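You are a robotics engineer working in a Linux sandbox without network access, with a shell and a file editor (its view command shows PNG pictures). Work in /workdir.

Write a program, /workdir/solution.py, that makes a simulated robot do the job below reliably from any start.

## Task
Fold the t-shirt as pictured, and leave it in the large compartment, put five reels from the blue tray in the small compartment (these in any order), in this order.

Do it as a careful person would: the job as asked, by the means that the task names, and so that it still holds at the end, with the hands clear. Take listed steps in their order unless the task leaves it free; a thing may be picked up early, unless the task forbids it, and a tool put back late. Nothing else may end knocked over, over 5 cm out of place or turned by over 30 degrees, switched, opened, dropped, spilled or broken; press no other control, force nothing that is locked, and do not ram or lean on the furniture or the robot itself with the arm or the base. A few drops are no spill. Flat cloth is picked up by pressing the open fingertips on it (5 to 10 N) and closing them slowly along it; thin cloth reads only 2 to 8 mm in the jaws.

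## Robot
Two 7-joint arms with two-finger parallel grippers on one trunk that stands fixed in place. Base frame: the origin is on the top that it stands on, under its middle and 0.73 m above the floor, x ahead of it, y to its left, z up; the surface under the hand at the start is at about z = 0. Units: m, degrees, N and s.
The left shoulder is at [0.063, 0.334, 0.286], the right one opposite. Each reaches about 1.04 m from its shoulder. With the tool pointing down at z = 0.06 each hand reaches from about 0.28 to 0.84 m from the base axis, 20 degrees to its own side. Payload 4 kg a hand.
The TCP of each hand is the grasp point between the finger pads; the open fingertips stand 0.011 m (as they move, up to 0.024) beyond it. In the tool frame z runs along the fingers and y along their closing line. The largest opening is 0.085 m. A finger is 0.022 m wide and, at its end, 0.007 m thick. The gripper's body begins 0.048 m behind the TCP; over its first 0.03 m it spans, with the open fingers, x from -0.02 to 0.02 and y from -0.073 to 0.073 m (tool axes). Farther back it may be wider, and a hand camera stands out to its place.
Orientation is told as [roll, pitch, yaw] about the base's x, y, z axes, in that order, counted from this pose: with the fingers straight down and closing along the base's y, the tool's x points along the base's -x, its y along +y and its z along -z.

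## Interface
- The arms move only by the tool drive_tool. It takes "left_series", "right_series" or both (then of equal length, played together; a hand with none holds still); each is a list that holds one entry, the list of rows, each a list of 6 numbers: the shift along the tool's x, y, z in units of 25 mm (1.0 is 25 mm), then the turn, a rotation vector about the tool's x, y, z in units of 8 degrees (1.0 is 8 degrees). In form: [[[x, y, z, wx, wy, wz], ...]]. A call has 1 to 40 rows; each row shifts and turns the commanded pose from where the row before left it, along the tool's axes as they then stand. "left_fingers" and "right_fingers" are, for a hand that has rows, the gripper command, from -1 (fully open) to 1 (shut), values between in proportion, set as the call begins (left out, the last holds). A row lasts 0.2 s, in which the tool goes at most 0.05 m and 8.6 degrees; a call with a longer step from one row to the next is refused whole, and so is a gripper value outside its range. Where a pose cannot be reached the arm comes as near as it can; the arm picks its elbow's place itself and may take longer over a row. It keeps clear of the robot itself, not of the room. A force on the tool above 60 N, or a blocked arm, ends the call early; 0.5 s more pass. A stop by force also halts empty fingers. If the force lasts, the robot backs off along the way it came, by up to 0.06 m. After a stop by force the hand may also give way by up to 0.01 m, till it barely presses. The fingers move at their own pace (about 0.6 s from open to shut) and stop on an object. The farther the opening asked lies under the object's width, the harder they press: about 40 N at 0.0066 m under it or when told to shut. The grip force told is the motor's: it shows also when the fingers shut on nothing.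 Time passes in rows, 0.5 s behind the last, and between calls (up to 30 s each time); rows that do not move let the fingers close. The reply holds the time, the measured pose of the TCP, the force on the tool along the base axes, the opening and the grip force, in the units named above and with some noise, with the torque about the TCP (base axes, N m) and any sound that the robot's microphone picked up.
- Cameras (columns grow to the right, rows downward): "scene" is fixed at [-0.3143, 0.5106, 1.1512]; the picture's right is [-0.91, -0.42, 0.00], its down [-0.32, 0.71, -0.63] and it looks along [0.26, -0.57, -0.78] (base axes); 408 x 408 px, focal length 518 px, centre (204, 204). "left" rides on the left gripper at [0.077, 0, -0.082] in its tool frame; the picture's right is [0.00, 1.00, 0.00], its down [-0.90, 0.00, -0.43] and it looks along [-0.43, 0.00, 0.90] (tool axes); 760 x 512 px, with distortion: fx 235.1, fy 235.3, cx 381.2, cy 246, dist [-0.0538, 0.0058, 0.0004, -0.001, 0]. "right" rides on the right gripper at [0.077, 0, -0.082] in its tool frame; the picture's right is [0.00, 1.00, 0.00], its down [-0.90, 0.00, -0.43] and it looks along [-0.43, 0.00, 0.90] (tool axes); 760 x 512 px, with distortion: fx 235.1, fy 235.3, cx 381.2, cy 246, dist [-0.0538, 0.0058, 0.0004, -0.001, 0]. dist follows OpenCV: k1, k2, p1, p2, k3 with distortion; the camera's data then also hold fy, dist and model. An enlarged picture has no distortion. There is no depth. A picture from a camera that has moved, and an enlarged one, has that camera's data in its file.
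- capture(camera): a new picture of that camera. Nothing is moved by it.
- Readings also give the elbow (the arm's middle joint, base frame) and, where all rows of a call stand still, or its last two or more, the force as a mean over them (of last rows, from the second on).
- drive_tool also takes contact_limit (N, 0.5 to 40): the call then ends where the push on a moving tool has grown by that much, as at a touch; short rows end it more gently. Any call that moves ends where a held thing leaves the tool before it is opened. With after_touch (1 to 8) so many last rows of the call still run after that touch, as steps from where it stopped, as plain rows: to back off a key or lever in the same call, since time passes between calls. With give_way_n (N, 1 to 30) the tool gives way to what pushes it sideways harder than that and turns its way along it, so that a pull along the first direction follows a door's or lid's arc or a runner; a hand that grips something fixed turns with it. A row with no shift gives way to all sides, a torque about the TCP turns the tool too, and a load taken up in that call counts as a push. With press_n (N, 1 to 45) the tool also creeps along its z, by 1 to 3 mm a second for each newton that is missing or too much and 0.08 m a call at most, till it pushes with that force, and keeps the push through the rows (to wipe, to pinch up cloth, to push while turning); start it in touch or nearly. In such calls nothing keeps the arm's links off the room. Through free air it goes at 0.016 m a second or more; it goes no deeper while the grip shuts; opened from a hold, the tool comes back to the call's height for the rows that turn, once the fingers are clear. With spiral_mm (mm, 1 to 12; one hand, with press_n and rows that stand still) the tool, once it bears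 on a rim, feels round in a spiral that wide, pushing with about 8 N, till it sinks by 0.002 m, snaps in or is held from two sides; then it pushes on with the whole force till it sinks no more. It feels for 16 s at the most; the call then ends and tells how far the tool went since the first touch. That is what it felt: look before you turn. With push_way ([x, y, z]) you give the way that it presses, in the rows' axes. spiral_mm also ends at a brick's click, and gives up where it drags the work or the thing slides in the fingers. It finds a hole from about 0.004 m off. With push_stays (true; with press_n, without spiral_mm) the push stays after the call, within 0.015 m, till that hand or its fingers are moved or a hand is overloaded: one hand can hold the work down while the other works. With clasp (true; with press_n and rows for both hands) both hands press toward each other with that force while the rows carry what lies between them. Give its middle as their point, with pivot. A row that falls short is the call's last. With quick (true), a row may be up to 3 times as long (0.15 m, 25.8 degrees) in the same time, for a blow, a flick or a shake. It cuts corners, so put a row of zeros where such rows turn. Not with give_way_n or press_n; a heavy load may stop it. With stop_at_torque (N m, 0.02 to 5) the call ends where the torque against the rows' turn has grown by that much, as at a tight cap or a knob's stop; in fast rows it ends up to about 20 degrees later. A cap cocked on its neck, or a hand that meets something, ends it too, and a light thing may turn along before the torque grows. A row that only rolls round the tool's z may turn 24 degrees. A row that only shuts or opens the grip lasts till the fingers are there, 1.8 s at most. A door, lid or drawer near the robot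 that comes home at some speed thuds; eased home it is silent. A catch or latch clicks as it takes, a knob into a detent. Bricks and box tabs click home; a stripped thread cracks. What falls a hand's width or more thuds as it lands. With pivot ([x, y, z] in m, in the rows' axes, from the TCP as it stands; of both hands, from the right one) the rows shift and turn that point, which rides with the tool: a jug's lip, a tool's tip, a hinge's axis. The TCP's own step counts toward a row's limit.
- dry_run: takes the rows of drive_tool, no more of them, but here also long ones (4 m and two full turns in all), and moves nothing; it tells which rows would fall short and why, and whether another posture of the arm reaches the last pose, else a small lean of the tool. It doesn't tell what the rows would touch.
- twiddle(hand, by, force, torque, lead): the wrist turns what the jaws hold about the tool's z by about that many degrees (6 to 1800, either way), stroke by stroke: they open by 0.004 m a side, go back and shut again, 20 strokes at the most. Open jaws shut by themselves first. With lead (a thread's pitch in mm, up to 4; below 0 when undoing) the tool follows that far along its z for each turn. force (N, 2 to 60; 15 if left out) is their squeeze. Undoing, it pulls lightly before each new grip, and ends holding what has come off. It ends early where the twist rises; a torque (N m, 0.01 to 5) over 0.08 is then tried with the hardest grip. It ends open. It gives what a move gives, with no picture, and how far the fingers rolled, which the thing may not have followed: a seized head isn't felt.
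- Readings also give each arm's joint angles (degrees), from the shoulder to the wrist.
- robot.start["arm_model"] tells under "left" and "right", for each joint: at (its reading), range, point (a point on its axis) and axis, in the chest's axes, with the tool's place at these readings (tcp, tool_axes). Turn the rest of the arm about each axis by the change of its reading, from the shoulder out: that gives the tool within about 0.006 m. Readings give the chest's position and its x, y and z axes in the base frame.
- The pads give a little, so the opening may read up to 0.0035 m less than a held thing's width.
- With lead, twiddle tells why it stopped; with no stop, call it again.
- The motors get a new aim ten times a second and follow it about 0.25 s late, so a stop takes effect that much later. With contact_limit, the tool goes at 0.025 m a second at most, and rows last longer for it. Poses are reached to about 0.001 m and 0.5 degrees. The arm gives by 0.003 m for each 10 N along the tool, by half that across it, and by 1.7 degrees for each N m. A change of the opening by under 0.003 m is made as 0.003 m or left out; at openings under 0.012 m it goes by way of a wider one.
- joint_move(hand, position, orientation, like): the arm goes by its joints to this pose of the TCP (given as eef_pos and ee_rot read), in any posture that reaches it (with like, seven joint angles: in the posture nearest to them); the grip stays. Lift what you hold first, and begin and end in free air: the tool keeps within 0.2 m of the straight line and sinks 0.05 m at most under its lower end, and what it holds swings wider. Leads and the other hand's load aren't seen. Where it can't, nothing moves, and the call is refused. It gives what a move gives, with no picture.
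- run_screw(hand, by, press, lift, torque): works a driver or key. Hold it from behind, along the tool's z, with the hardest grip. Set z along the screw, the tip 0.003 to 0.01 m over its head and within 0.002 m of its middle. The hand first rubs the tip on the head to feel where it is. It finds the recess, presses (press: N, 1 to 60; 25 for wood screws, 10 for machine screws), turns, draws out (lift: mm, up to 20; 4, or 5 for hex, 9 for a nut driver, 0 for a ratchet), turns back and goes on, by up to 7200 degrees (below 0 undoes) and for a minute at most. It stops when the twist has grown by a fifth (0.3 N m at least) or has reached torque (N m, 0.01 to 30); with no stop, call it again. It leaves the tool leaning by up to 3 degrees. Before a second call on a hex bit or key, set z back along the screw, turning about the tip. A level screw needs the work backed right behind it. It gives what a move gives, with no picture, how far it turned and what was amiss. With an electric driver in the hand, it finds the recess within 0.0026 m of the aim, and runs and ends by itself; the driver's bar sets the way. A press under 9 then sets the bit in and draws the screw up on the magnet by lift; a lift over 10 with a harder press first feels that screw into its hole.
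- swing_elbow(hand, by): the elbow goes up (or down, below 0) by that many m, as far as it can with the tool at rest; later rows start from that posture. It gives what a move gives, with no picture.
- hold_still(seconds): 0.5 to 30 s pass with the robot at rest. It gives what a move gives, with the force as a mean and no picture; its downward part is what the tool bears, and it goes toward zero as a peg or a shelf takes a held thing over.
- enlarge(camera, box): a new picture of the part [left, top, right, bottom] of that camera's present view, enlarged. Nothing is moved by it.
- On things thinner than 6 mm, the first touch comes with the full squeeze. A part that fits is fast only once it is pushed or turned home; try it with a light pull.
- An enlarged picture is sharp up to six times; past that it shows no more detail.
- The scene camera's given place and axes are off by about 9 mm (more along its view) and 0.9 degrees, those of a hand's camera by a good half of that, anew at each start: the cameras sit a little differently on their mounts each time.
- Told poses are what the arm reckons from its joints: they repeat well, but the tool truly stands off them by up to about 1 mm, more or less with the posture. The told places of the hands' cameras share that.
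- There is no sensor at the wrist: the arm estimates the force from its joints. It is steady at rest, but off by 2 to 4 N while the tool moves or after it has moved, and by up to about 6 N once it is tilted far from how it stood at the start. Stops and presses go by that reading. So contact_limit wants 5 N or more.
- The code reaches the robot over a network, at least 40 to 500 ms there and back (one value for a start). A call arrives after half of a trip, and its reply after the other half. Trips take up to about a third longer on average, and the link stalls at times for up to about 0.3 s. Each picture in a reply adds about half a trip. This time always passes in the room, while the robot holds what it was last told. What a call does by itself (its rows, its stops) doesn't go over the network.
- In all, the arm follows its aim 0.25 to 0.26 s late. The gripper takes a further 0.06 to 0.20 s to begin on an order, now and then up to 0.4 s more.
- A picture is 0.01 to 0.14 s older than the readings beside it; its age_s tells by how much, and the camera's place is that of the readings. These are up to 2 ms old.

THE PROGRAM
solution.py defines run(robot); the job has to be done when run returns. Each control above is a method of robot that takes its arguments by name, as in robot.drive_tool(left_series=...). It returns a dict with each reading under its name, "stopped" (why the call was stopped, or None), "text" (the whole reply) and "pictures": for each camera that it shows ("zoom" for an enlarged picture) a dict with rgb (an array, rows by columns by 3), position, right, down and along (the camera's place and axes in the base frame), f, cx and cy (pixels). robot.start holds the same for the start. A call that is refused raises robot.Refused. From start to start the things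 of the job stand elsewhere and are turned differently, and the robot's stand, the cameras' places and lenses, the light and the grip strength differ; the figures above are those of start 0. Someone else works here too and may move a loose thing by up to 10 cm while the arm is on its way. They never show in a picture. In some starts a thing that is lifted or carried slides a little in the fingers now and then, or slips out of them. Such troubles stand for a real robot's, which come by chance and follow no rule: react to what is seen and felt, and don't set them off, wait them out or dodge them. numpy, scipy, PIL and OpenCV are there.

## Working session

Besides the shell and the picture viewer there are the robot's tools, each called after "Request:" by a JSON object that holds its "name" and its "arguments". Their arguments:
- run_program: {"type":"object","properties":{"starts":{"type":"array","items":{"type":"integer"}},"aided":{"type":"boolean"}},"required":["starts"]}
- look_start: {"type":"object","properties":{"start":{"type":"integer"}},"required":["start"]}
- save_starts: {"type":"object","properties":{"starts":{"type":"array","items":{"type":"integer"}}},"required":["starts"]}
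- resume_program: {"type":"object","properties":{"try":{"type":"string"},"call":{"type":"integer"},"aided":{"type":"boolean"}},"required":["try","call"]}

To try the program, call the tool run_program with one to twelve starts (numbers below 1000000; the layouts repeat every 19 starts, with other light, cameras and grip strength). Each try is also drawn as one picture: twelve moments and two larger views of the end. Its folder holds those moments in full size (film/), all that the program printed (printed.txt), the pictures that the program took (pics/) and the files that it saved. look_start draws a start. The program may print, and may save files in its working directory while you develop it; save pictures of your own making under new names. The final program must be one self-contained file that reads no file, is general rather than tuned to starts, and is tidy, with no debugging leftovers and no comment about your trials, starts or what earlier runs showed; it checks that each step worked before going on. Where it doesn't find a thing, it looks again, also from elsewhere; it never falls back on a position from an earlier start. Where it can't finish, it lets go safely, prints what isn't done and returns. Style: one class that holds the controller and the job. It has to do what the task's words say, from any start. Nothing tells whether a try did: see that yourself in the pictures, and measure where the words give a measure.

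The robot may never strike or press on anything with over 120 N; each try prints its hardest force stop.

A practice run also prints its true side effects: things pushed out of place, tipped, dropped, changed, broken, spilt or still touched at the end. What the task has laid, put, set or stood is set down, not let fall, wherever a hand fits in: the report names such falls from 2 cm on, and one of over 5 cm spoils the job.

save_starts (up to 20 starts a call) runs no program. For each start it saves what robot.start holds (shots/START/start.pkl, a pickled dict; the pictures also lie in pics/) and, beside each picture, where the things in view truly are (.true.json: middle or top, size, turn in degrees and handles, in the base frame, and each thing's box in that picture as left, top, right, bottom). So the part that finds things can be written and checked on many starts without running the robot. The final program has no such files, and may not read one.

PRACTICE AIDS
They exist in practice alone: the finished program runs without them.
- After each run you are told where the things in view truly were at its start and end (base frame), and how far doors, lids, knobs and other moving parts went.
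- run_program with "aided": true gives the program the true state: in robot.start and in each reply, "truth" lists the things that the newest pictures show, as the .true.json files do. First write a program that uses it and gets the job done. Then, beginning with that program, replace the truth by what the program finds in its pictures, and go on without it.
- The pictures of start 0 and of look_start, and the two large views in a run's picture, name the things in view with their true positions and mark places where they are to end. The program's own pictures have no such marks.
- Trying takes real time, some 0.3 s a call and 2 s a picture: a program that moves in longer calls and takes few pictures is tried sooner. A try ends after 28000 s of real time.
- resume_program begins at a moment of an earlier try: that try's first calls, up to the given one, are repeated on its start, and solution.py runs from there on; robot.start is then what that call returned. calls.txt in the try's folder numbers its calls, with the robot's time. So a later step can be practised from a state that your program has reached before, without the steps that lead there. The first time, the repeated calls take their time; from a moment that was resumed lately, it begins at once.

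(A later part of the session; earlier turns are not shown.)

```bash
cd /workdir && wc -l src/*.py && cat src/00_head.py src/50_motion.py src/55_posture.py
```

```text
  160 src/00_head.py
   66 src/10_view.py
   42 src/12_mount.py
  104 src/14_find.py
  124 src/16_shirt.py
  161 src/50_motion.py
   82 src/55_posture.py
   86 src/60_look.py
  100 src/65_rigid.py
  225 src/70_spread.py
  183 src/75_fold.py
  131 src/80_reels.py
   56 src/90_job.py
 1520 total
"""Spread and fold a t-shirt, lay it in the kit tray, then move five reels into the tray."""
from types import SimpleNamespace

import cv2
import numpy as np
from scipy import ndimage
from scipy.optimize import least_squares
from scipy.spatial import cKDTree
from scipy.spatial.transform import Rotation

HANDS = ("left", "right")
SIDE = {"left": 1.0, "right": -1.0}
DOWN = np.diag([-1.0, 1.0, -1.0])   # tool axes with the fingers straight down
UP = np.array([0.0, 0.0, 1.0])
UPPER_ARM, FOREARM = 0.421, 0.314
WRIST = 0.31                        # from the wrist joint to the TCP
OPEN = 0.085                        # largest opening of the jaws
WALL = 0.65                         # x of the wall behind the bench
TIPS = 0.0243                       # from the TCP to the closed fingertips
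MIDDLE = -0.15                      # y of the strip of bench on which both hands work
PANEL_HALF, PANEL_LEAN = 0.21, 30.0  # half the leaflet's width, and how far it leans back
TRAY = (0.1775, 0.1175, 0.022)      # the kit tray: half its length, half its width, its height
FLOOR = 0.004                       # height of the trays' floors
LARGE, SMALL = 0.039, -0.137        # middles of the compartments along the kit tray
REEL, REEL_TOP = 0.033, 0.026       # a reel's width, and the height of its top in a tray
CARRY = 0.038                       # how high a reel is lifted on its way
HAND_OVER = np.array([0.448, -0.54, 0.0])   # where the leaflet goes from one hand to the other
PARKED = np.array([0.448, -0.97, 0.0])      # and where it waits
PATIENCE = 1700                     # no new attempt on the shirt begins after so many seconds


class Failed(Exception):
    """A step did not work out."""


# ---------------------------------------------------------------- geometry

def unit(v):
    v = np.asarray(v, float)
    return v / max(np.linalg.norm(v), 1e-12)


def at(xy, z):
    return np.array([xy[0], xy[1], z], float)


def heading(degrees):
    return np.array([np.cos(np.radians(degrees)), np.sin(np.radians(degrees))])


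def bearing(v):
    return float(np.degrees(np.arctan2(v[1], v[0])))


def left_of(v):
    return np.array([-v[1], v[0]], float)


def turn(axis, degrees):
    """Rotation matrix about a unit axis."""
    x, y, z = axis
    k = np.array([[0, -z, y], [z, 0, -x], [-y, x, 0]])
    a = np.radians(degrees)
    return np.eye(3) + np.sin(a) * k + (1 - np.cos(a)) * k @ k


def placed(pose, points):
    """Points (flat or with height) of a thing's own frame in the base frame, for its pose (x, y, turn)."""
    points = np.asarray(points, float)
    size = points.shape[-1]
    return points @ turn(UP, pose[2])[:size, :size].T + at(pose, 0)[:size]


def own(pose, points):
    """Flat points of the base frame in a thing's own frame."""
    return (np.asarray(points, float) - pose[:2]) @ turn(UP, pose[2])[:2, :2]


def rpy(roll=0.0, pitch=0.0, yaw=0.0):
    return Rotation.from_euler("xyz", [roll, pitch, yaw], degrees=True).as_matrix() @ DOWN


def tool(along, closing):
    """Tool axes from the way the fingers point and their closing line."""
    z = unit(along)
    y = np.asarray(closing, float)
    y = unit(y - z * (y @ z))
    return np.column_stack([np.cross(y, z), y, z])


def rotvec(matrix):
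    return Rotation.from_matrix(matrix).as_rotvec()


def tip_length(gap):
    """How far the fingertips stand beyond the TCP at this opening."""
    return float(np.interp(gap, [0.0, 0.02, 0.043, 0.06, 0.075, OPEN],
                           [0.0243, 0.0238, 0.0217, 0.0187, 0.0148, 0.011]))


def wall_room(tcp, rot):
    """Room (m) left between the wall and the gripper with its camera."""
    parts = [([0.077, 0, -0.082], 0.04), ([0, 0.05, -0.06], 0.028), ([0, -0.05, -0.06], 0.028),
             ([0, 0, -WRIST], 0.055)]
    return min(WALL - (tcp + rot @ centre)[0] - radius for centre, radius in parts)


def flip_if(rot, wrong):
    """The same grip with the camera on the other side, if it is on the wrong one."""
    return rot @ turn(UP, 180) if wrong else rot


def with_tips_at(xy, z, rot):
    """The pose that has the closed fingertips at this place."""
    return at(xy, z) - TIPS * rot[:, 2], rot


def raised(pose, by):
    return pose[0] + by * UP, pose[1]


def together(steps):
    """The paths of the hands from a list of steps, each of which has a pose for every hand."""
    return {hand: [step[hand] for step in steps] for hand in steps[0]}


def project(cam, points):
    """Pixels of points given in the base frame."""
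    d = np.asarray(points, float) - cam["position"]
    depth = np.maximum(d @ cam["along"], 1e-4)
    x, y = d @ cam["right"] / depth, d @ cam["down"] / depth
    if cam.get("dist") is not None:
        k1, k2, p1, p2, k3 = cam["dist"]
        r2 = np.minimum(x * x + y * y, 9.0)
        g = 1 + r2 * (k1 + r2 * (k2 + r2 * k3))
        x, y = (x * g + 2 * p1 * x * y + p2 * (r2 + 2 * x * x),
                y * g + p1 * (r2 + 2 * y * y) + 2 * p2 * x * y)
    return np.stack([cam["cx"] + cam["f"] * x, cam["cy"] + cam.get("fy", cam["f"]) * y], -1)


def rays(cam, pixels):
    """Lines of sight of pixels, in the base frame."""
    pixels = np.asarray(pixels, float)
    x0 = (pixels[..., 0] - cam["cx"]) / cam["f"]
    y0 = (pixels[..., 1] - cam["cy"]) / cam.get("fy", cam["f"])
    x, y = x0, y0
    if cam.get("dist") is not None:
        k1, k2, p1, p2, k3 = cam["dist"]
        for _ in range(10):
            r2 = x * x + y * y
            g = 1 + r2 * (k1 + r2 * (k2 + r2 * k3))
            x, y = ((x0 - 2 * p1 * x * y - p2 * (r2 + 2 * x * x)) / g,
                    (y0 - p1 * (r2 + 2 * y * y) - 2 * p2 * x * y) / g)
    return x[..., None] * cam["right"] + y[..., None] * cam["down"] + cam["along"]


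def on_plane(cam, pixels, z=0.0):
    d = rays(cam, pixels)
    return cam["position"] + d * ((z - cam["position"][2]) / d[..., 2])[..., None]


class Packer:
    """The controller and the job."""

    def __init__(self, robot):
        self.robot = robot
        self.state = robot.start
        self.models = robot.start["arm_model"]
        self.chest = np.array(robot.start["chest position"])
        self.shut = dict.fromkeys(HANDS, False)
        self.mounts, self.wood = {}, {}
        self.place, self.home = {}, {}      # where the leaflet and the kit tray are, and belong
        self.reels = []

    # ------------------------------------------------------------ arm model

    def pose(self, hand):
        return np.array(self.state[hand + "_eef_pos"]), rpy(*self.state[hand + "_ee_rot"])

    def gap(self, hand):
        return self.state[hand + "_finger_gap"]

    def tips(self, hand):
        position, rot = self.pose(hand)
        return position + TIPS * rot[:, 2]

    def holds(self, hand):
        return self.shut[hand] and self.gap(hand) > 0.001

    def base(self, hand):
        return np.array(self.models[hand]["point"][0][:2]) + self.chest[:2]

    def forward(self, hand, joints):
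        """TCP, tool axes, and the points and axes of the joints."""
        model = self.models[hand]
        rot, shift = np.eye(3), self.chest.copy()
        points, axes = [], []
        for point, axis, zero, angle in zip(model["point"], model["axis"], model["at"], joints):
            points.append(rot @ point + shift)
            axes.append(rot @ axis)
            rot = rot @ turn(axis, angle - zero)
            shift = points[-1] - rot @ point
        return (rot @ model["tcp"] + shift, rot @ np.transpose(model["tool_axes"]),
                np.array(points), np.array(axes))

    def awkwardness(self, hand, poses):
        """By how many degrees the arm would overstep its easy ranges, following these poses with the least motion."""
        joints = np.array(self.state[hand + "_joint angles"], float)
        low, high = np.transpose(self.models[hand]["range"]) + np.outer([1, -1], [15, 10, 80, 6, 15, 2, 15])
        worst = 0.0
        for position, rot in poses:
            for _ in range(2):
                tcp, axes, points, hinges = self.forward(hand, joints)
                error = np.r_[position - tcp, 0.3 * rotvec(rot @ axes.T)]
                jac = np.vstack([np.cross(hinges, tcp - points).T, 0.3 * hinges.T])
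                step = jac.T @ np.linalg.solve(jac @ jac.T + 2e-4 * np.eye(6), error)
                joints = joints + np.clip(np.degrees(step), -25, 25)
            worst = max(worst, np.max(low - joints), np.max(joints - high))
        return worst + np.sum(np.maximum(low - joints, 0) + np.maximum(joints - high, 0))

    # ------------------------------------------------------------ motion

    @staticmethod
    def between(start, end, turns=0):
        """A function 0..1 -> pose from start to end, with the length and the angle of that way."""
        (p0, r0), (p1, r1) = start, end
        axis = np.cross(r0[:, 2], r1[:, 2])
        lean = np.degrees(np.arctan2(np.linalg.norm(axis), r0[:, 2] @ r1[:, 2]))
        axis = unit(axis)
        rest = (turn(axis, lean) @ r0).T @ r1
        spin = np.degrees(np.arctan2(rest[1, 0], rest[0, 0])) + 360 * turns

        def pose(t):
            return p0 + t * (p1 - p0), turn(axis, t * lean) @ r0 @ turn(UP, t * spin)
        return pose, np.linalg.norm(p1 - p0), np.hypot(lean, spin)

    def way_round(self, hand, start, end):
        """The waypoint for the pose end, with the hand rolling the way that suits its wrist."""
        ways = {turns: self.between(start, end, turns) for turns in (0, 1, -1)}
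        costs = {}
        for turns in sorted(ways, key=lambda k: ways[k][2])[:2]:
            pose, length, angle = ways[turns]
            steps = np.linspace(0, 1, int(max(length / 0.05, angle / 12)) + 2)
            costs[turns] = self.awkwardness(hand, map(pose, steps)) + 0.03 * angle
            if costs[turns] < 5.4:
                break
        return (*end, min(costs, key=costs.get))

    def call(self, name, **arguments):
        try:
            self.state = {**self.state, **getattr(self.robot, name)(**arguments)}
        except self.robot.Refused as refusal:
            raise Failed(f"{name} was refused: {refusal}")
        return self.state

    def drive(self, paths, speed=0.2, spin=40.0, gaps=None, rest=0, **options):
        """Take the hands through their waypoints together. Returns why it stopped early, or None.

        A waypoint is a position, or (position, tool axes), or (position, tool axes, whole turns on the way).
        """
        legs = {}
        for hand, waypoints in paths.items():
            last, legs[hand] = self.pose(hand), []
            for waypoint in waypoints:
                if not isinstance(waypoint, tuple):
                    waypoint = (waypoint, last[1])
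                end = (np.asarray(waypoint[0], float), waypoint[1])
                legs[hand].append(self.between(last, end, *waypoint[2:]))
                last = end
        times = {hand: np.array([max(length / speed, angle / spin, 1e-3) for _, length, angle in leg])
                 for hand, leg in legs.items()}
        if len({len(t) for t in times.values()}) == 1:
            times = dict.fromkeys(times, np.max(list(times.values()), axis=0))
        count = int(np.ceil(max(t.sum() for t in times.values()) / 0.2))
        rows = {}
        for hand, leg in legs.items():
            ends = np.r_[0, np.cumsum(times[hand])]
            marks = np.interp(np.linspace(0, ends[-1], count + 1), ends, np.arange(len(ends)))
            poses = [leg[i][0](m - i) for m in marks for i in [min(int(m), len(leg) - 1)]]
            if min(wall_room(*pose) for pose in poses) < min(wall_room(*poses[0]), 0.0) - 0.004:
                raise Failed(f"the {hand} hand would touch the wall")
            rows[hand] = [np.r_[r0.T @ (p1 - p0) / 0.025, np.degrees(rotvec(r0.T @ r1)) / 8].tolist()
                          for (p0, r0), (p1, r1) in zip(poses, poses[1:])] + [[0.0] * 6] * rest
        if speed > 0.24 or spin > 42:
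            options["quick"] = True
        for hand, gap in (gaps or {}).items():
            options[hand + "_fingers"] = self.finger_command(hand, gap)
        for first in range(0, count + rest, 40):
            series = {hand + "_series": [r[first:first + 40]] for hand, r in rows.items()}
            if self.call("drive_tool", **series, **options)["stopped"]:
                return self.state["stopped"]
        return None

    def move(self, paths, *pace, **options):
        """The same, for a way on which nothing should stop the hands."""
        stopped = self.drive(paths, *pace, **options)
        if stopped:
            raise Failed(stopped)
        for hand, waypoints in paths.items():
            goal = waypoints[-1][0] if isinstance(waypoints[-1], tuple) else waypoints[-1]
            if np.linalg.norm(self.pose(hand)[0] - goal) > 0.02:
                raise Failed("an arm fell short of its goal")

    def feel_to(self, hand, goal):
        """Go gently to a pose, unless the hand is stopped twice by a touch. Returns how far off it ends."""
        for _ in range(2):
            if not self.drive({hand: [goal]}, contact_limit=10):
                break
        return np.linalg.norm(self.pose(hand)[0] - goal[0])

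    def finger_command(self, hand, gap):
        self.shut[hand] = gap == 0
        return float(np.clip(1 - 2 * gap / OPEN, -1, 1))

    def jaws(self, gaps, rows=1, **options):
        """Set the openings with the arms at rest."""
        for hand, gap in gaps.items():
            options[hand + "_series"] = [[[0.0] * 6] * rows]
            options[hand + "_fingers"] = self.finger_command(hand, gap)
        self.call("drive_tool", **options)

    def strain(self, hand, tcp, along):
        """How far (m) the wrist lies outside its easy room, for fingers pointing these ways."""
        wrist = tcp - WRIST * along
        flat = wrist[..., :2] - self.base(hand)
        radius = np.linalg.norm(flat, axis=-1)
        rise = wrist[..., 2] - self.chest[2]
        span = np.hypot(radius, rise)
        bend = np.arccos(np.clip((span ** 2 + FOREARM ** 2 - UPPER_ARM ** 2) / (2 * span * FOREARM), -1, 1))
        slope = np.arctan2(rise, radius) - bend
        outward = np.sum(along[..., :2] * flat, axis=-1) / radius
        kink = np.degrees(np.arccos(np.clip(outward * np.cos(slope) + along[..., 2] * np.sin(slope), -1, 1)))
        excess = [0.22 - radius, 0.258 - span, span - 0.705, (kink - 108) / 200,
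                  wrist[..., 0] - (WALL - 0.06), 0.14 - np.hypot(wrist[..., 0], wrist[..., 1])]
        return sum(np.maximum(e, 0) for e in excess)

    def easy(self, hand, tcp, closing, camera=None, lean=(0.0, 0.0), level=False):
        """A pose with the fingers as near to pointing down as the arm allows with ease.

        closing is the level closing line, camera the side on which the camera should ride,
        lean the wanted level part of the fingers' way. With level, both tips stay equally high.
        """
        tcp, closing = np.asarray(tcp, float), unit(closing[:2])
        steps = np.arange(-0.9, 0.901, 0.03)
        across, lengthwise = np.meshgrid(steps, [0.0] if level else steps)
        flat = (across[..., None] * left_of(closing) + lengthwise[..., None] * closing).reshape(-1, 2)
        flat = flat[np.linalg.norm(flat, axis=1) < 0.95]
        along = np.c_[flat, -np.sqrt(1 - np.sum(flat ** 2, axis=1))]
        cost = np.sum((flat - lean) ** 2, axis=1) + 30 * self.strain(hand, tcp, along)
        rot = tool(along[np.argmin(cost)], at(closing, 0))
        if camera is None:
            camera = tcp[:2] - self.base(hand)
        rot = flip_if(rot, rot[:2, 0] @ np.asarray(camera)[:2] < 0)
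        return tcp, rot

    def fingers_at(self, hand, xy, z, camera, lean=(0.0, 0.0), level=False):
        """An easy pose with the closed fingertips at this place and the camera on this side."""
        camera = np.asarray(camera, float)
        return with_tips_at(xy, z, self.easy(hand, at(xy, z + TIPS), left_of(camera), camera, lean, level)[1])

    def travel(self, goals, gaps=None, height=0.2):
        """Take empty hands to these poses, crossing the bench no lower than height."""
        paths = {}
        for hand, (position, rot) in goals.items():
            lifted = raised(self.pose(hand), max(height - self.pose(hand)[0][2], 0.0))
            over = at(position, max(position[2], height)), rot
            paths[hand] = [lifted, self.way_round(hand, lifted, over), position]
        self.move(paths, 0.36, 75.0, gaps=gaps)

    def rest_pose(self, hand):
        return np.array([0.45, 0.2 if hand == "left" else -0.55, 0.3]), rpy(yaw=180)

    def set_upright(self, hand, position, rot):
        """Go by the joints to a pose in free air, arriving with the elbow over the arm."""
        swing = bearing(position[:2] - WRIST * rot[:2, 2] - self.base(hand))
        roll = (swing - bearing(rot[:, 0]) + 180) % 360 - 180
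        like = [-SIDE[hand] * swing, 20.0, 0.0, 85.0, 0.0, 75.0, SIDE[hand] * roll]
        angles = Rotation.from_matrix(rot @ DOWN).as_euler("xyz", degrees=True)
        self.call("joint_move", hand=hand, position=position.tolist(), orientation=angles.tolist(),
                  like=[float(np.clip(a, -174, 174)) for a in like])

    def lift_off(self, hand):
        """Lift an empty hand off the bench, easing its wrist on the way."""
        position, rot = self.pose(hand)
        if position[2] < 0.12:
            roll = SIDE[hand] * self.state[hand + "_joint angles"][6]
            rot = turn(UP, roll - np.clip(roll, -130, 130)) @ rot
            self.drive({hand: [self.easy(hand, [min(position[0], 0.54), position[1], 0.16], rot[:, 1], rot[:, 0])]})

    def rest(self, *hands):
        """Take empty hands to their own sides, high over the bench, with their elbows up."""
        goals = {hand: self.rest_pose(hand) for hand in hands or HANDS}
        away = {hand: goal for hand, goal in goals.items() if np.linalg.norm(self.pose(hand)[0] - goal[0]) > 0.01}
        if away:
            try:
                self.travel(away, height=0.15)
            except Failed:
                for hand in away:
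                    self.lift_off(hand)
        for hand, goal in goals.items():
            joints = self.state[hand + "_joint angles"]
            if np.linalg.norm(self.pose(hand)[0] - goal[0]) > 0.02 or max(abs(joints[2]), abs(joints[4])) > 35:
                self.set_upright(hand, *goal)
```

```bash
cd /workdir && cat src/70_spread.py src/75_fold.py
```

```text
    # ------------------------------------------------------------ taking hold of cloth

    def pinch(self, grips, gap=0.032, height=0.1):
        """Press the open fingertips on the cloth and close them; the grips have the tips on the bench."""
        self.travel({hand: raised(grip, 0.03) for hand, grip in grips.items()}, dict.fromkeys(grips, gap), height)
        lows = {hand: raised(grip, 0.0005 + 0.008 * abs(grip[1][2, 0]) + 0.4 * gap * abs(grip[1][2, 1]))
                for hand, grip in grips.items()}
        for _ in grips:
            if not self.drive({hand: [low] for hand, low in lows.items()}, 0.05, contact_limit=20):
                break
            for hand in grips:
                push = self.state[hand + "_wrist_force"][2]
                if push > 15:
                    lows[hand] = raised(self.pose(hand), 0.0002 * (push - 10))
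        else:
            self.drive({hand: [low] for hand, low in lows.items()}, 0.02)
        self.jaws(dict.fromkeys(grips, 0))
        self.check_hold(grips)

    def check_hold(self, hands):
        for hand in hands:
            if not self.holds(hand):
                raise Failed(f"the {hand} hand has no hold of the cloth")

    def carry(self, steps, speed=0.2, spin=40.0, **options):
        """Take cloth through these steps."""
        self.move(together(steps), speed, spin, **options)
        self.check_hold(steps[0])

    def release(self, hands, stroke=(0.0, 0.0), gap=0.02):
        """Let cloth go, stroking its edge down along the way."""
        self.jaws(dict.fromkeys(hands, gap))
        self.move({hand: [self.pose(hand)[0] + at(stroke, 0.004), self.pose(hand)[0] + at(1.2 * np.array(stroke), 0.06)]
                   for hand in hands}, 0.12)

    def facing(self, centre, z, half, angle=0.0, lean=0.0, inward=90):
        """Both hands at the ends of a level line, their cameras turned inward by so many degrees."""
        across = heading(90 + angle)
        return {hand: self.fingers_at(hand, np.array(centre) + s * half * across, z, heading(angle - s * inward),
                                      (lean, 0.0)) for hand, s in SIDE.items()}

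    def straight_up(self, hands, z):
        return {hand: self.fingers_at(hand, self.tips(hand)[:2], z, self.pose(hand)[1][:2, 0]) for hand in hands}

    # ------------------------------------------------------------ spreading the shirt

    def draw_out(self, hand):
        """Let the shirt hang from one hand, and lay it out along the wall as a rope."""
        s = SIDE[hand]
        start = -0.22 if hand == "left" else 0.04

        def step(x, along, z):
            return {hand: self.fingers_at(hand, (x, start + s * along), z, (0, -s))}
        self.carry([self.straight_up([hand], max(0.3, self.tips(hand)[2])), step(0.47, 0.0, 0.54)], 0.28, 50, rest=2)
        self.carry([step(0.5, 0.35, 0.16), step(0.5, 0.55, 0.02)], 0.28, 50)

    def put_down_cloth(self):
        """After a miss or a slip: lay down what the hands still hold, clear of the trays."""
        holding = [hand for hand in HANDS if self.holds(hand)]
        empty = [hand for hand in HANDS if hand not in holding]
        if empty:
            self.jaws({hand: max(self.gap(hand), 0.03) for hand in empty})
        for hand in empty:
            self.lift_off(hand)
        if max((self.tips(hand)[2] for hand in holding), default=0.0) > 0.06:
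            if empty:
                self.rest(*empty)
                self.draw_out(holding[0])
            else:
                half = np.linalg.norm(self.tips("left") - self.tips("right")) / 2
                self.carry([self.facing((0.45, MIDDLE), z, max(half, 0.13)) for z in (0.3, 0.05)])
        if holding:
            self.release(holding, gap=0.04)

    def first_hold(self, shirt):
        """Take the crumpled shirt at a place that stands out from it. Returns the hand."""
        inner = ndimage.binary_erosion(shirt.mask, disc(14))
        points = shirt.view.xy[::8, ::8][inner[::8, ::8]]
        worth = np.linalg.norm(points - shirt.middle, axis=1) - 0.4 * np.linalg.norm(points - (0.33, MIDDLE), axis=1)
        tray = np.abs(own(self.place["kit tray"], points)) - TRAY[:2]
        worth -= np.abs(tray.max(1)) < 0.035
        for reel in self.reels:
            worth -= np.linalg.norm(points - reel, axis=1) < 0.07
        worth -= (points[:, 0] > 0.565) | (points[:, 0] < 0.15)
        point = points[np.argmax(worth + 0.02 * np.random.rand(len(points)))]
        point[0] = min(point[0], 0.565)
        hand = "left" if point[1] > -0.27 else "right"
        if hand == "right":
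            self.rest()
        self.pinch({hand: self.fingers_at(hand, point, 0.0, (0, -SIDE[hand]), level=True)}, 0.04, 0.18)
        return hand

    def tip_grip(self, hand, shirt, tip):
        point = bite(shirt, tip)
        return self.fingers_at(hand, (min(point[0], 0.568), point[1]), 0.0, (0, -SIDE[hand]), level=True)

    def shake_out(self, shirt):
        """Hang the shirt from one lowest point after another, till the hands hold two far corners."""
        hand = self.first_hold(shirt)
        for turns in range(5):
            other = HANDS[1 - HANDS.index(hand)]
            self.draw_out(hand)
            rope = shirt_in(self.overview(other))
            if rope is None:
                raise Failed("the shirt is out of sight")
            distances = np.linalg.norm(rope.border - self.tips(hand)[:2], axis=1)
            self.pinch({other: self.tip_grip(other, rope, rope.border[np.argmax(distances)])}, 0.036)
            if distances.max() > 0.44 or turns == 4:
                break
            self.release([hand], gap=0.04)
            self.rest(hand)
            hand = other
        self.lay_between()

    def lay_between(self):
        """Lift the shirt between both hands, and lay what hangs from them toward the robot."""
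        half = min(np.linalg.norm(self.tips("left") - self.tips("right")) + 0.01, 0.46) / 2
        way = [self.facing((x, MIDDLE - 0.01), z, half) for x, z in
               ((0.38, 0.4), (0.24, 0.345), (0.27, 0.24), (0.48, 0.06), (0.56, 0.016))]
        self.carry([self.straight_up(HANDS, 0.2)] + way, 0.23)
        self.release(HANDS, gap=0.04)

    def take_sleeves(self, shirt, pose, side):
        """Take both sleeves' tips, one of which lies free on this side of the shirt."""
        free, other = (placed(pose, (SLEEVE_TIP[0], s * SLEEVE_TIP[1])) for s in (side, -side))
        way = unit(free - placed(pose, (0.27, 0.0)))
        free = tip_near(shirt, free, way, 0.05)
        tips = sorted([free, tip_near(shirt, other, unit(other - free), 0.1)], key=lambda tip: -tip[1])
        self.rest()
        self.pinch({hand: self.tip_grip(hand, shirt, tip) for hand, tip in zip(HANDS, tips)}, 0.036)

    def take_hem(self, shirt, pose):
        """Take the hem's corners. Returns half the span between the hands."""
        grips = {}
        for hand, s in SIDE.items():
            inward = heading(pose[2] - s * 45)
            corner = tip_near(shirt, placed(pose, (0.0, s * HEM_HALF)), -inward, 0.035)
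            grips[hand] = self.fingers_at(hand, corner + 0.019 * inward, 0.0, inward, level=True)
        self.rest()
        self.pinch(grips, 0.034)
        return min(np.linalg.norm(self.tips("left") - self.tips("right")), 0.294) / 2

    def by_hem(self, half, *places):
        """Steps with the hem stretched between the hands: x, z, and perhaps y and a turn."""
        steps = []
        for x, z, *more in places:
            y, angle = more or (MIDDLE, 0.0)
            steps.append(self.facing((x, y), z, half, angle, np.interp(x, (0.45, 0.595), (0.0, 0.5)), 45))
        return steps

    def lay_by_hem(self, shirt, pose):
        """Hang the shirt from its hem, and lay it face down with the collar toward the wall.

        Its sleeves droop to the side that lay below, and would be tucked under. So the shirt is
        first laid half down the other way, which swings them over.
        """
        face_up = print_share(shirt, pose, 0.2, 0.35) > 0.7
        half = self.take_hem(shirt, pose)
        turns = np.linspace(pose[2], 0.0, 1 + int(abs(pose[2]) / 40))
        way = [self.straight_up(HANDS, 0.13)] + self.by_hem(half, *[(0.38, 0.465, MIDDLE, a * (len(turns) > 1)) for a in turns])
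        if not face_up:
            self.carry(way + self.by_hem(half, *self.rock), 0.22)
            self.carry(self.by_hem(half, *self.lay), 0.22)
            seen = shirt_in(self.picture("left"))
            face_up = bool(seen) and np.sum(seen.pale & seen.mask) * seen.view.res ** 2 > 0.3 * PRINT_AREA
            way = self.by_hem(half, (0.42, 0.465))
        if face_up:
            self.carry(way + self.by_hem(half, (0.405, 0.46, -0.19, 45), (0.405, 0.43, -0.22, 90),
                                         (0.405, 0.2, -0.22, 90), (0.405, 0.016, -0.04, 90)), 0.22)
        else:
            self.carry(self.by_hem(half, (0.26, 0.08), (0.188, 0.018)))
        self.release(HANDS, gap=0.04)

    rock = ((0.33, 0.44), (0.55, 0.22), (0.42, 0.36), (0.42, 0.465))
    lay = ((0.595, 0.45), (0.595, 0.4), (0.525, 0.33), (0.37, 0.18))

    @staticmethod
    def flatness(shirt, pose):
        """0 unless the shirt lies spread face down with room to fold it, 2 if its cuffs show too, else 1."""
        pose, share = settle(shirt, WHOLE, pose)
        pattern = np.array(WHOLE, np.float32)
        beyond = max(-cv2.pointPolygonTest(pattern, point, True) for point in own(pose, shirt.border).tolist())
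        sleeves = min(extent(shirt, pose, [(0.31, 0.0)], (0, s))[0] for s in (1, -1))
        flat = (share > 0.7 and beyond < 0.02 and sleeves > 0.175 and print_share(shirt, pose, 0.2, 0.35) < 0.3
                and 0.145 < pose[0] < 0.19 and abs(pose[1] - MIDDLE) < 0.03 and abs(pose[2]) < 7)
        return flat * (1 + (sleeves > 0.22))

    def spread(self):
        """Work the shirt from whatever state it is in until it lies flat. Returns its pose."""
        by_hem = by_sleeves = 0
        while self.state["time"] < PATIENCE:
            shirt = self.see_shirt()
            pose, share = match(shirt, HEM)
            corners = placed(pose, HEM[1:3])
            hem_free = (share > 0.85 and -110 < pose[2] < 45
                        and np.all((corners > (0.13, -0.4)) & (corners < (0.59, 0.1))))
            if hem_free and self.flatness(shirt, pose) > (by_hem < 4):
                return settle(shirt, WHOLE, pose)[0]
            fits = {side: match(shirt, corners) for side, corners in SHOULDERS.items()}
            side = max(fits, key=lambda s: fits[s][1])
            try:
                if hem_free and by_hem < 5:
                    by_hem += 1
                    self.lay_by_hem(shirt, pose)
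                elif fits[side][1] > 0.6 and abs(fits[side][0][2]) > 90 and not by_sleeves:
                    by_sleeves += 1
                    self.take_sleeves(shirt, fits[side][0], side)
                    self.lay_between()
                else:
                    by_hem = by_sleeves = 0
                    self.shake_out(shirt)
            except Failed as trouble:
                self.recover(trouble)
        raise Failed("the shirt would not lie flat")

    def recover(self, trouble):
        """Go on after a step with the cloth that did not work out."""
        print(f"Trying again: {trouble}")
        for _ in range(3):
            try:
                return self.put_down_cloth()
            except Failed:
                continue
        self.let_go()

    # ------------------------------------------------------------ folding

    def arc(self, hand, end, z, rise):
        """Poses that swing the fingertips over to a place, as a flap swings about its fold."""
        start, rot = self.tips(hand)[:2], self.pose(hand)[1]
        radius = np.linalg.norm(end - start) / 2
        return [with_tips_at(start + (end - start) * (1 - np.cos(np.pi * t)) / 2,
                             0.004 + rise * radius * np.sin(np.pi * t) + (z - 0.004) * t, rot)
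                for t in np.linspace(0, 1, 9)[1:]]

    def fold_side(self, pose, side, other_edge):
        """Fold one side in, then its sleeve. other_edge tells how far out the other side ends.

        The side is taken at the hem and at the armhole; this draws a tucked cuff out from under.
        The sleeve then lies on the flap with its tip over the bench, and is turned in by that tip.
        """
        near, far = HANDS[::-1] if side > 0 else HANDS
        ahead, inward = heading(pose[2]), -side * heading(pose[2] + 90)
        extra = float(np.clip(PACKET[1] / 2 - other_edge, -0.01, 0.01)) if side > 0 else 0.0

        def spot(x, out):
            return placed(pose, (x, side * out))
        self.rest()
        self.pinch({near: self.fingers_at(near, spot(0.018, 0.152), 0.0, ahead, (-0.28 * (side < 0), 0), True),
                    far: self.fingers_at(far, spot(0.325, 0.152), 0.0, ahead, level=True)}, 0.028)
        arcs = {near: self.arc(near, spot(0.018, 0.038 + 2 * extra), 0.014, 0.85),
                far: self.arc(far, spot(0.325, 0.052 + 2 * extra), 0.016, 0.85)}
        self.move(arcs, 0.12)
        self.check_hold(HANDS)
        self.release([far], 0.008 * inward)
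        self.move({far: [self.fingers_at(far, spot(0.29, 0.06), 0.19, ahead)]}, gaps={far: 0.06})
        shirt = shirt_in(self.picture(far), 0.006)
        if shirt is None:
            raise Failed("the sleeve is out of sight")
        tip = tip_near(shirt, spot(0.315, 0.14), -inward, 0.05)
        edge = np.mean(extent(shirt, pose, [(x, 0.0) for x in (0.215, 0.225, 0.235)], (0, -side)))
        crease = (HEM_HALF + PACKET[1] / 2 if side < 0 else PACKET[1]) - edge
        point = tip + 0.008 * inward - 0.006 * ahead
        self.pinch({far: self.fingers_at(far, point, 0.0, ahead, level=True)}, 0.028)
        self.move({far: self.arc(far, spot(own(pose, point)[0], crease - 0.136), 0.018 + 0.005 * (side > 0), 0.7)}, 0.12)
        self.check_hold(HANDS)
        self.release(HANDS, 0.018 * inward)

    def fold_sides(self, pose):
        """Fold both sides and sleeves in. Returns the measures of the strip."""
        self.fold_side(pose, -1, HEM_HALF)
        shirt = self.see_shirt()
        pose, share = settle(shirt, [(0.0, -0.07)] + LEFT_HALF[:2], pose)
        folded = extent(shirt, pose, [(x, 0.0) for x in np.linspace(0.03, 0.39, 7)], (0, -1))
        if share < 0.8 or np.abs(folded - PACKET[1] / 2).max() > 0.02:
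            raise Failed("the first side did not fold straight")
        self.fold_side(pose, 1, np.mean(folded[:4]))
        strip = oblong(self.see_shirt(0.008), pose, LENGTH - 0.01)
        if np.abs(strip.widths - PACKET[1]).max() > 0.02 or abs(strip.far.max() - LENGTH) > 0.02:
            raise Failed("the sides did not fold straight")
        return strip

    @staticmethod
    def abreast(pose, x, z, leans, tilt=0.0):
        """Both hands side by side over the folded shirt, closing along it, their cameras outside.

        leans tell how far each wrist leans to the left, tilt how far the fingers point ahead.
        """
        ahead, left = at(heading(pose[2]), 0), at(heading(pose[2] + 90), 0)
        poses = {}
        for (hand, s), lean in zip(SIDE.items(), leans):
            rot = turn(left, -tilt) @ tool(turn(ahead, -lean) @ -UP, ahead)
            poses[hand] = with_tips_at(placed(pose, (x, s * 0.067)), z, flip_if(rot, s * rot[:, 0] @ left < 0))
        return poses

    def fold_hem(self, strip):
        """Fold the hem up to the collar. Returns the measures of the packet."""
        pose, leans = strip.pose, (20, 20)
        self.rest()
        self.pinch(self.abreast(pose, 0.007, 0.0, leans), 0.034)
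        self.carry([self.abreast(pose, x, z, leans) for x, z in
                    ((0.015, 0.04), (0.055, 0.15), (0.115, 0.19), (0.17, 0.19))])
        shirt = shirt_in(self.picture("right"), 0.006)
        if shirt is None:
            raise Failed("the collar is out of sight")
        across = np.linspace(0.04, 0.064, 7)
        neck = 0.3 + np.mean([extent(shirt, pose, np.c_[0 * across + 0.3, s * across], (1, 0)).max() for s in (1, -1)])
        left, right = (np.median(extent(shirt, pose, [(neck - d, 0.0) for d in (0.04, 0.06, 0.08)], (0, s)))
                       for s in (1, -1))
        if not LENGTH - 0.09 < neck < LENGTH + 0.01 or abs(left - right) > 0.04:
            raise Failed("the strip has moved away")
        end = np.r_[placed(pose, (neck - 0.034, (left - right) / 2)), pose[2]]
        self.carry([self.abreast(end, x, z, leans, tilt) for x, z, tilt in
                    ((-0.11, 0.163, 5), (-0.05, 0.11, 12), (0.0, 0.022, 18))], 0.18)
        self.release(HANDS, 0.016 * heading(pose[2]))
        return self.measure_packet(np.r_[placed(end, (0.03 - PACKET[0], 0.0)), pose[2]])

    def measure_packet(self, guess, z=0.014):
        shirt = self.see_shirt(z)
        packet = oblong(shirt, np.r_[shirt.middle - heading(guess[2]) * PACKET[0] / 2, guess[2]], PACKET[0])
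        packet.shirt = shirt
        return packet

    @staticmethod
    def flaws(packet, slack=0.0):
        """What keeps a folded shirt from being the leaflet's neat rectangle."""
        points = own(packet.pose, packet.shirt.border)
        size = np.array([np.median(packet.far), np.median(packet.widths)])
        outside = np.abs(points - (size[0] / 2, 0.0)) - size / 2
        found = []
        if np.abs(size - PACKET).max() > 0.017 + slack or np.abs(np.ptp(points, axis=0) - PACKET).max() > 0.017 + slack:
            found.append("it is not true to size")
        if outside[:, 1].max() > 0.01 + slack or outside[:, 0].max() > 0.015 + slack:
            found.append("something sticks out")
        return found

    def turn_into_tray(self, packet):
        """Lift the packet by its fold, and lay it the other way up in the large compartment."""
        right_edge = own((0, 0, 0), packet.shirt.border)[:, 1].min()
        self.rest()
        self.slide_tray(np.array([0.305, right_edge - 0.012 - TRAY[1], 0.0]))
        pose, leans = self.measure_packet(packet.pose).pose, (11, -11)
        self.rest()
        self.travel(self.abreast(pose, 0.015, 0.05, leans, 15), dict.fromkeys(HANDS, 0.045), 0.12)
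        self.move(together([self.abreast(pose, 0.017, 0.007, leans, 15)]), 0.05)
        self.drive(together([self.abreast(pose, 0.024, 0.005, leans, 15)]), 0.02, gaps=dict.fromkeys(HANDS, 0))
        self.check_hold(HANDS)
        self.carry([self.abreast(pose, x, z, leans, tilt) for x, z, tilt in
                    ((0.04, 0.08, 10), (0.08, 0.17, 0), (0.1, 0.245, 0))])
        tray = self.place["kit tray"]
        large = np.r_[placed(tray, (LARGE, 0.0)), tray[2]]
        self.carry([self.abreast(large, -0.12, 0.245, leans)], 0.15, rest=3)
        self.carry([self.abreast(large, x, z, leans, tilt) for x, z, tilt in
                    ((-0.12, 0.195, 0), (-0.062, 0.163, 0), (0.015, 0.094, -4), (0.068, 0.02, -7))], 0.15)
        self.release(HANDS, 0.02 * heading(tray[2]), 0.025)

    def pack_shirt(self):
        """Spread, fold and stow the shirt, beginning anew while the result is not neat.

        Returns what is still amiss with it.
        """
        while True:
            pose = self.spread()
            last = self.state["time"] > 0.75 * PATIENCE
            try:
                packet = self.fold_hem(self.fold_sides(pose))
                if self.flaws(packet, 0.02 if last else 0.004):
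                    raise Failed("the packet is not neat: " + ", ".join(self.flaws(packet)))
                self.turn_into_tray(packet)
                self.rest()
                self.slide_tray(np.array([0.37, MIDDLE - 0.005, 0.0]))
                flaws = self.inspect()
                if not flaws or last:
                    return flaws
                raise Failed("the shirt in the tray is not neat: " + ", ".join(flaws))
            except Failed as trouble:
                self.recover(trouble)
                self.clear_middle()

    def inspect(self):
        """Look at the shirt in the large compartment. Returns what is amiss."""
        tray = self.place["kit tray"]
        packet = self.measure_packet(tray, 0.018)
        flaws = self.flaws(packet)
        if print_share(packet.shirt, packet.pose, 0.05, 0.2) < 0.6:
            flaws.append("its print is not on top")
        if np.any(np.abs(own(tray, packet.shirt.border) - (LARGE, 0.0)) > (0.137, 0.116)):
            flaws.append("it lies over the compartment's wall")
        return flaws

    def clear_middle(self):
        """Make room to spread the shirt again: take it out of the kit tray, and put that back."""
        if self.place["kit tray"][1] < -0.5:
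            return
        shirt = self.see_shirt()
        if np.any(np.all(np.abs(own(self.place["kit tray"], shirt.border)) < np.add(TRAY[:2], 0.02), axis=1)):
            for _ in range(4):
                try:
                    hand = self.first_hold(shirt)
                    self.draw_out(hand)
                    self.release([hand], gap=0.04)
                    break
                except Failed as trouble:
                    self.recover(trouble)
                    shirt = self.see_shirt()
        self.rest()
        self.slide_tray(self.home["kit tray"])
```

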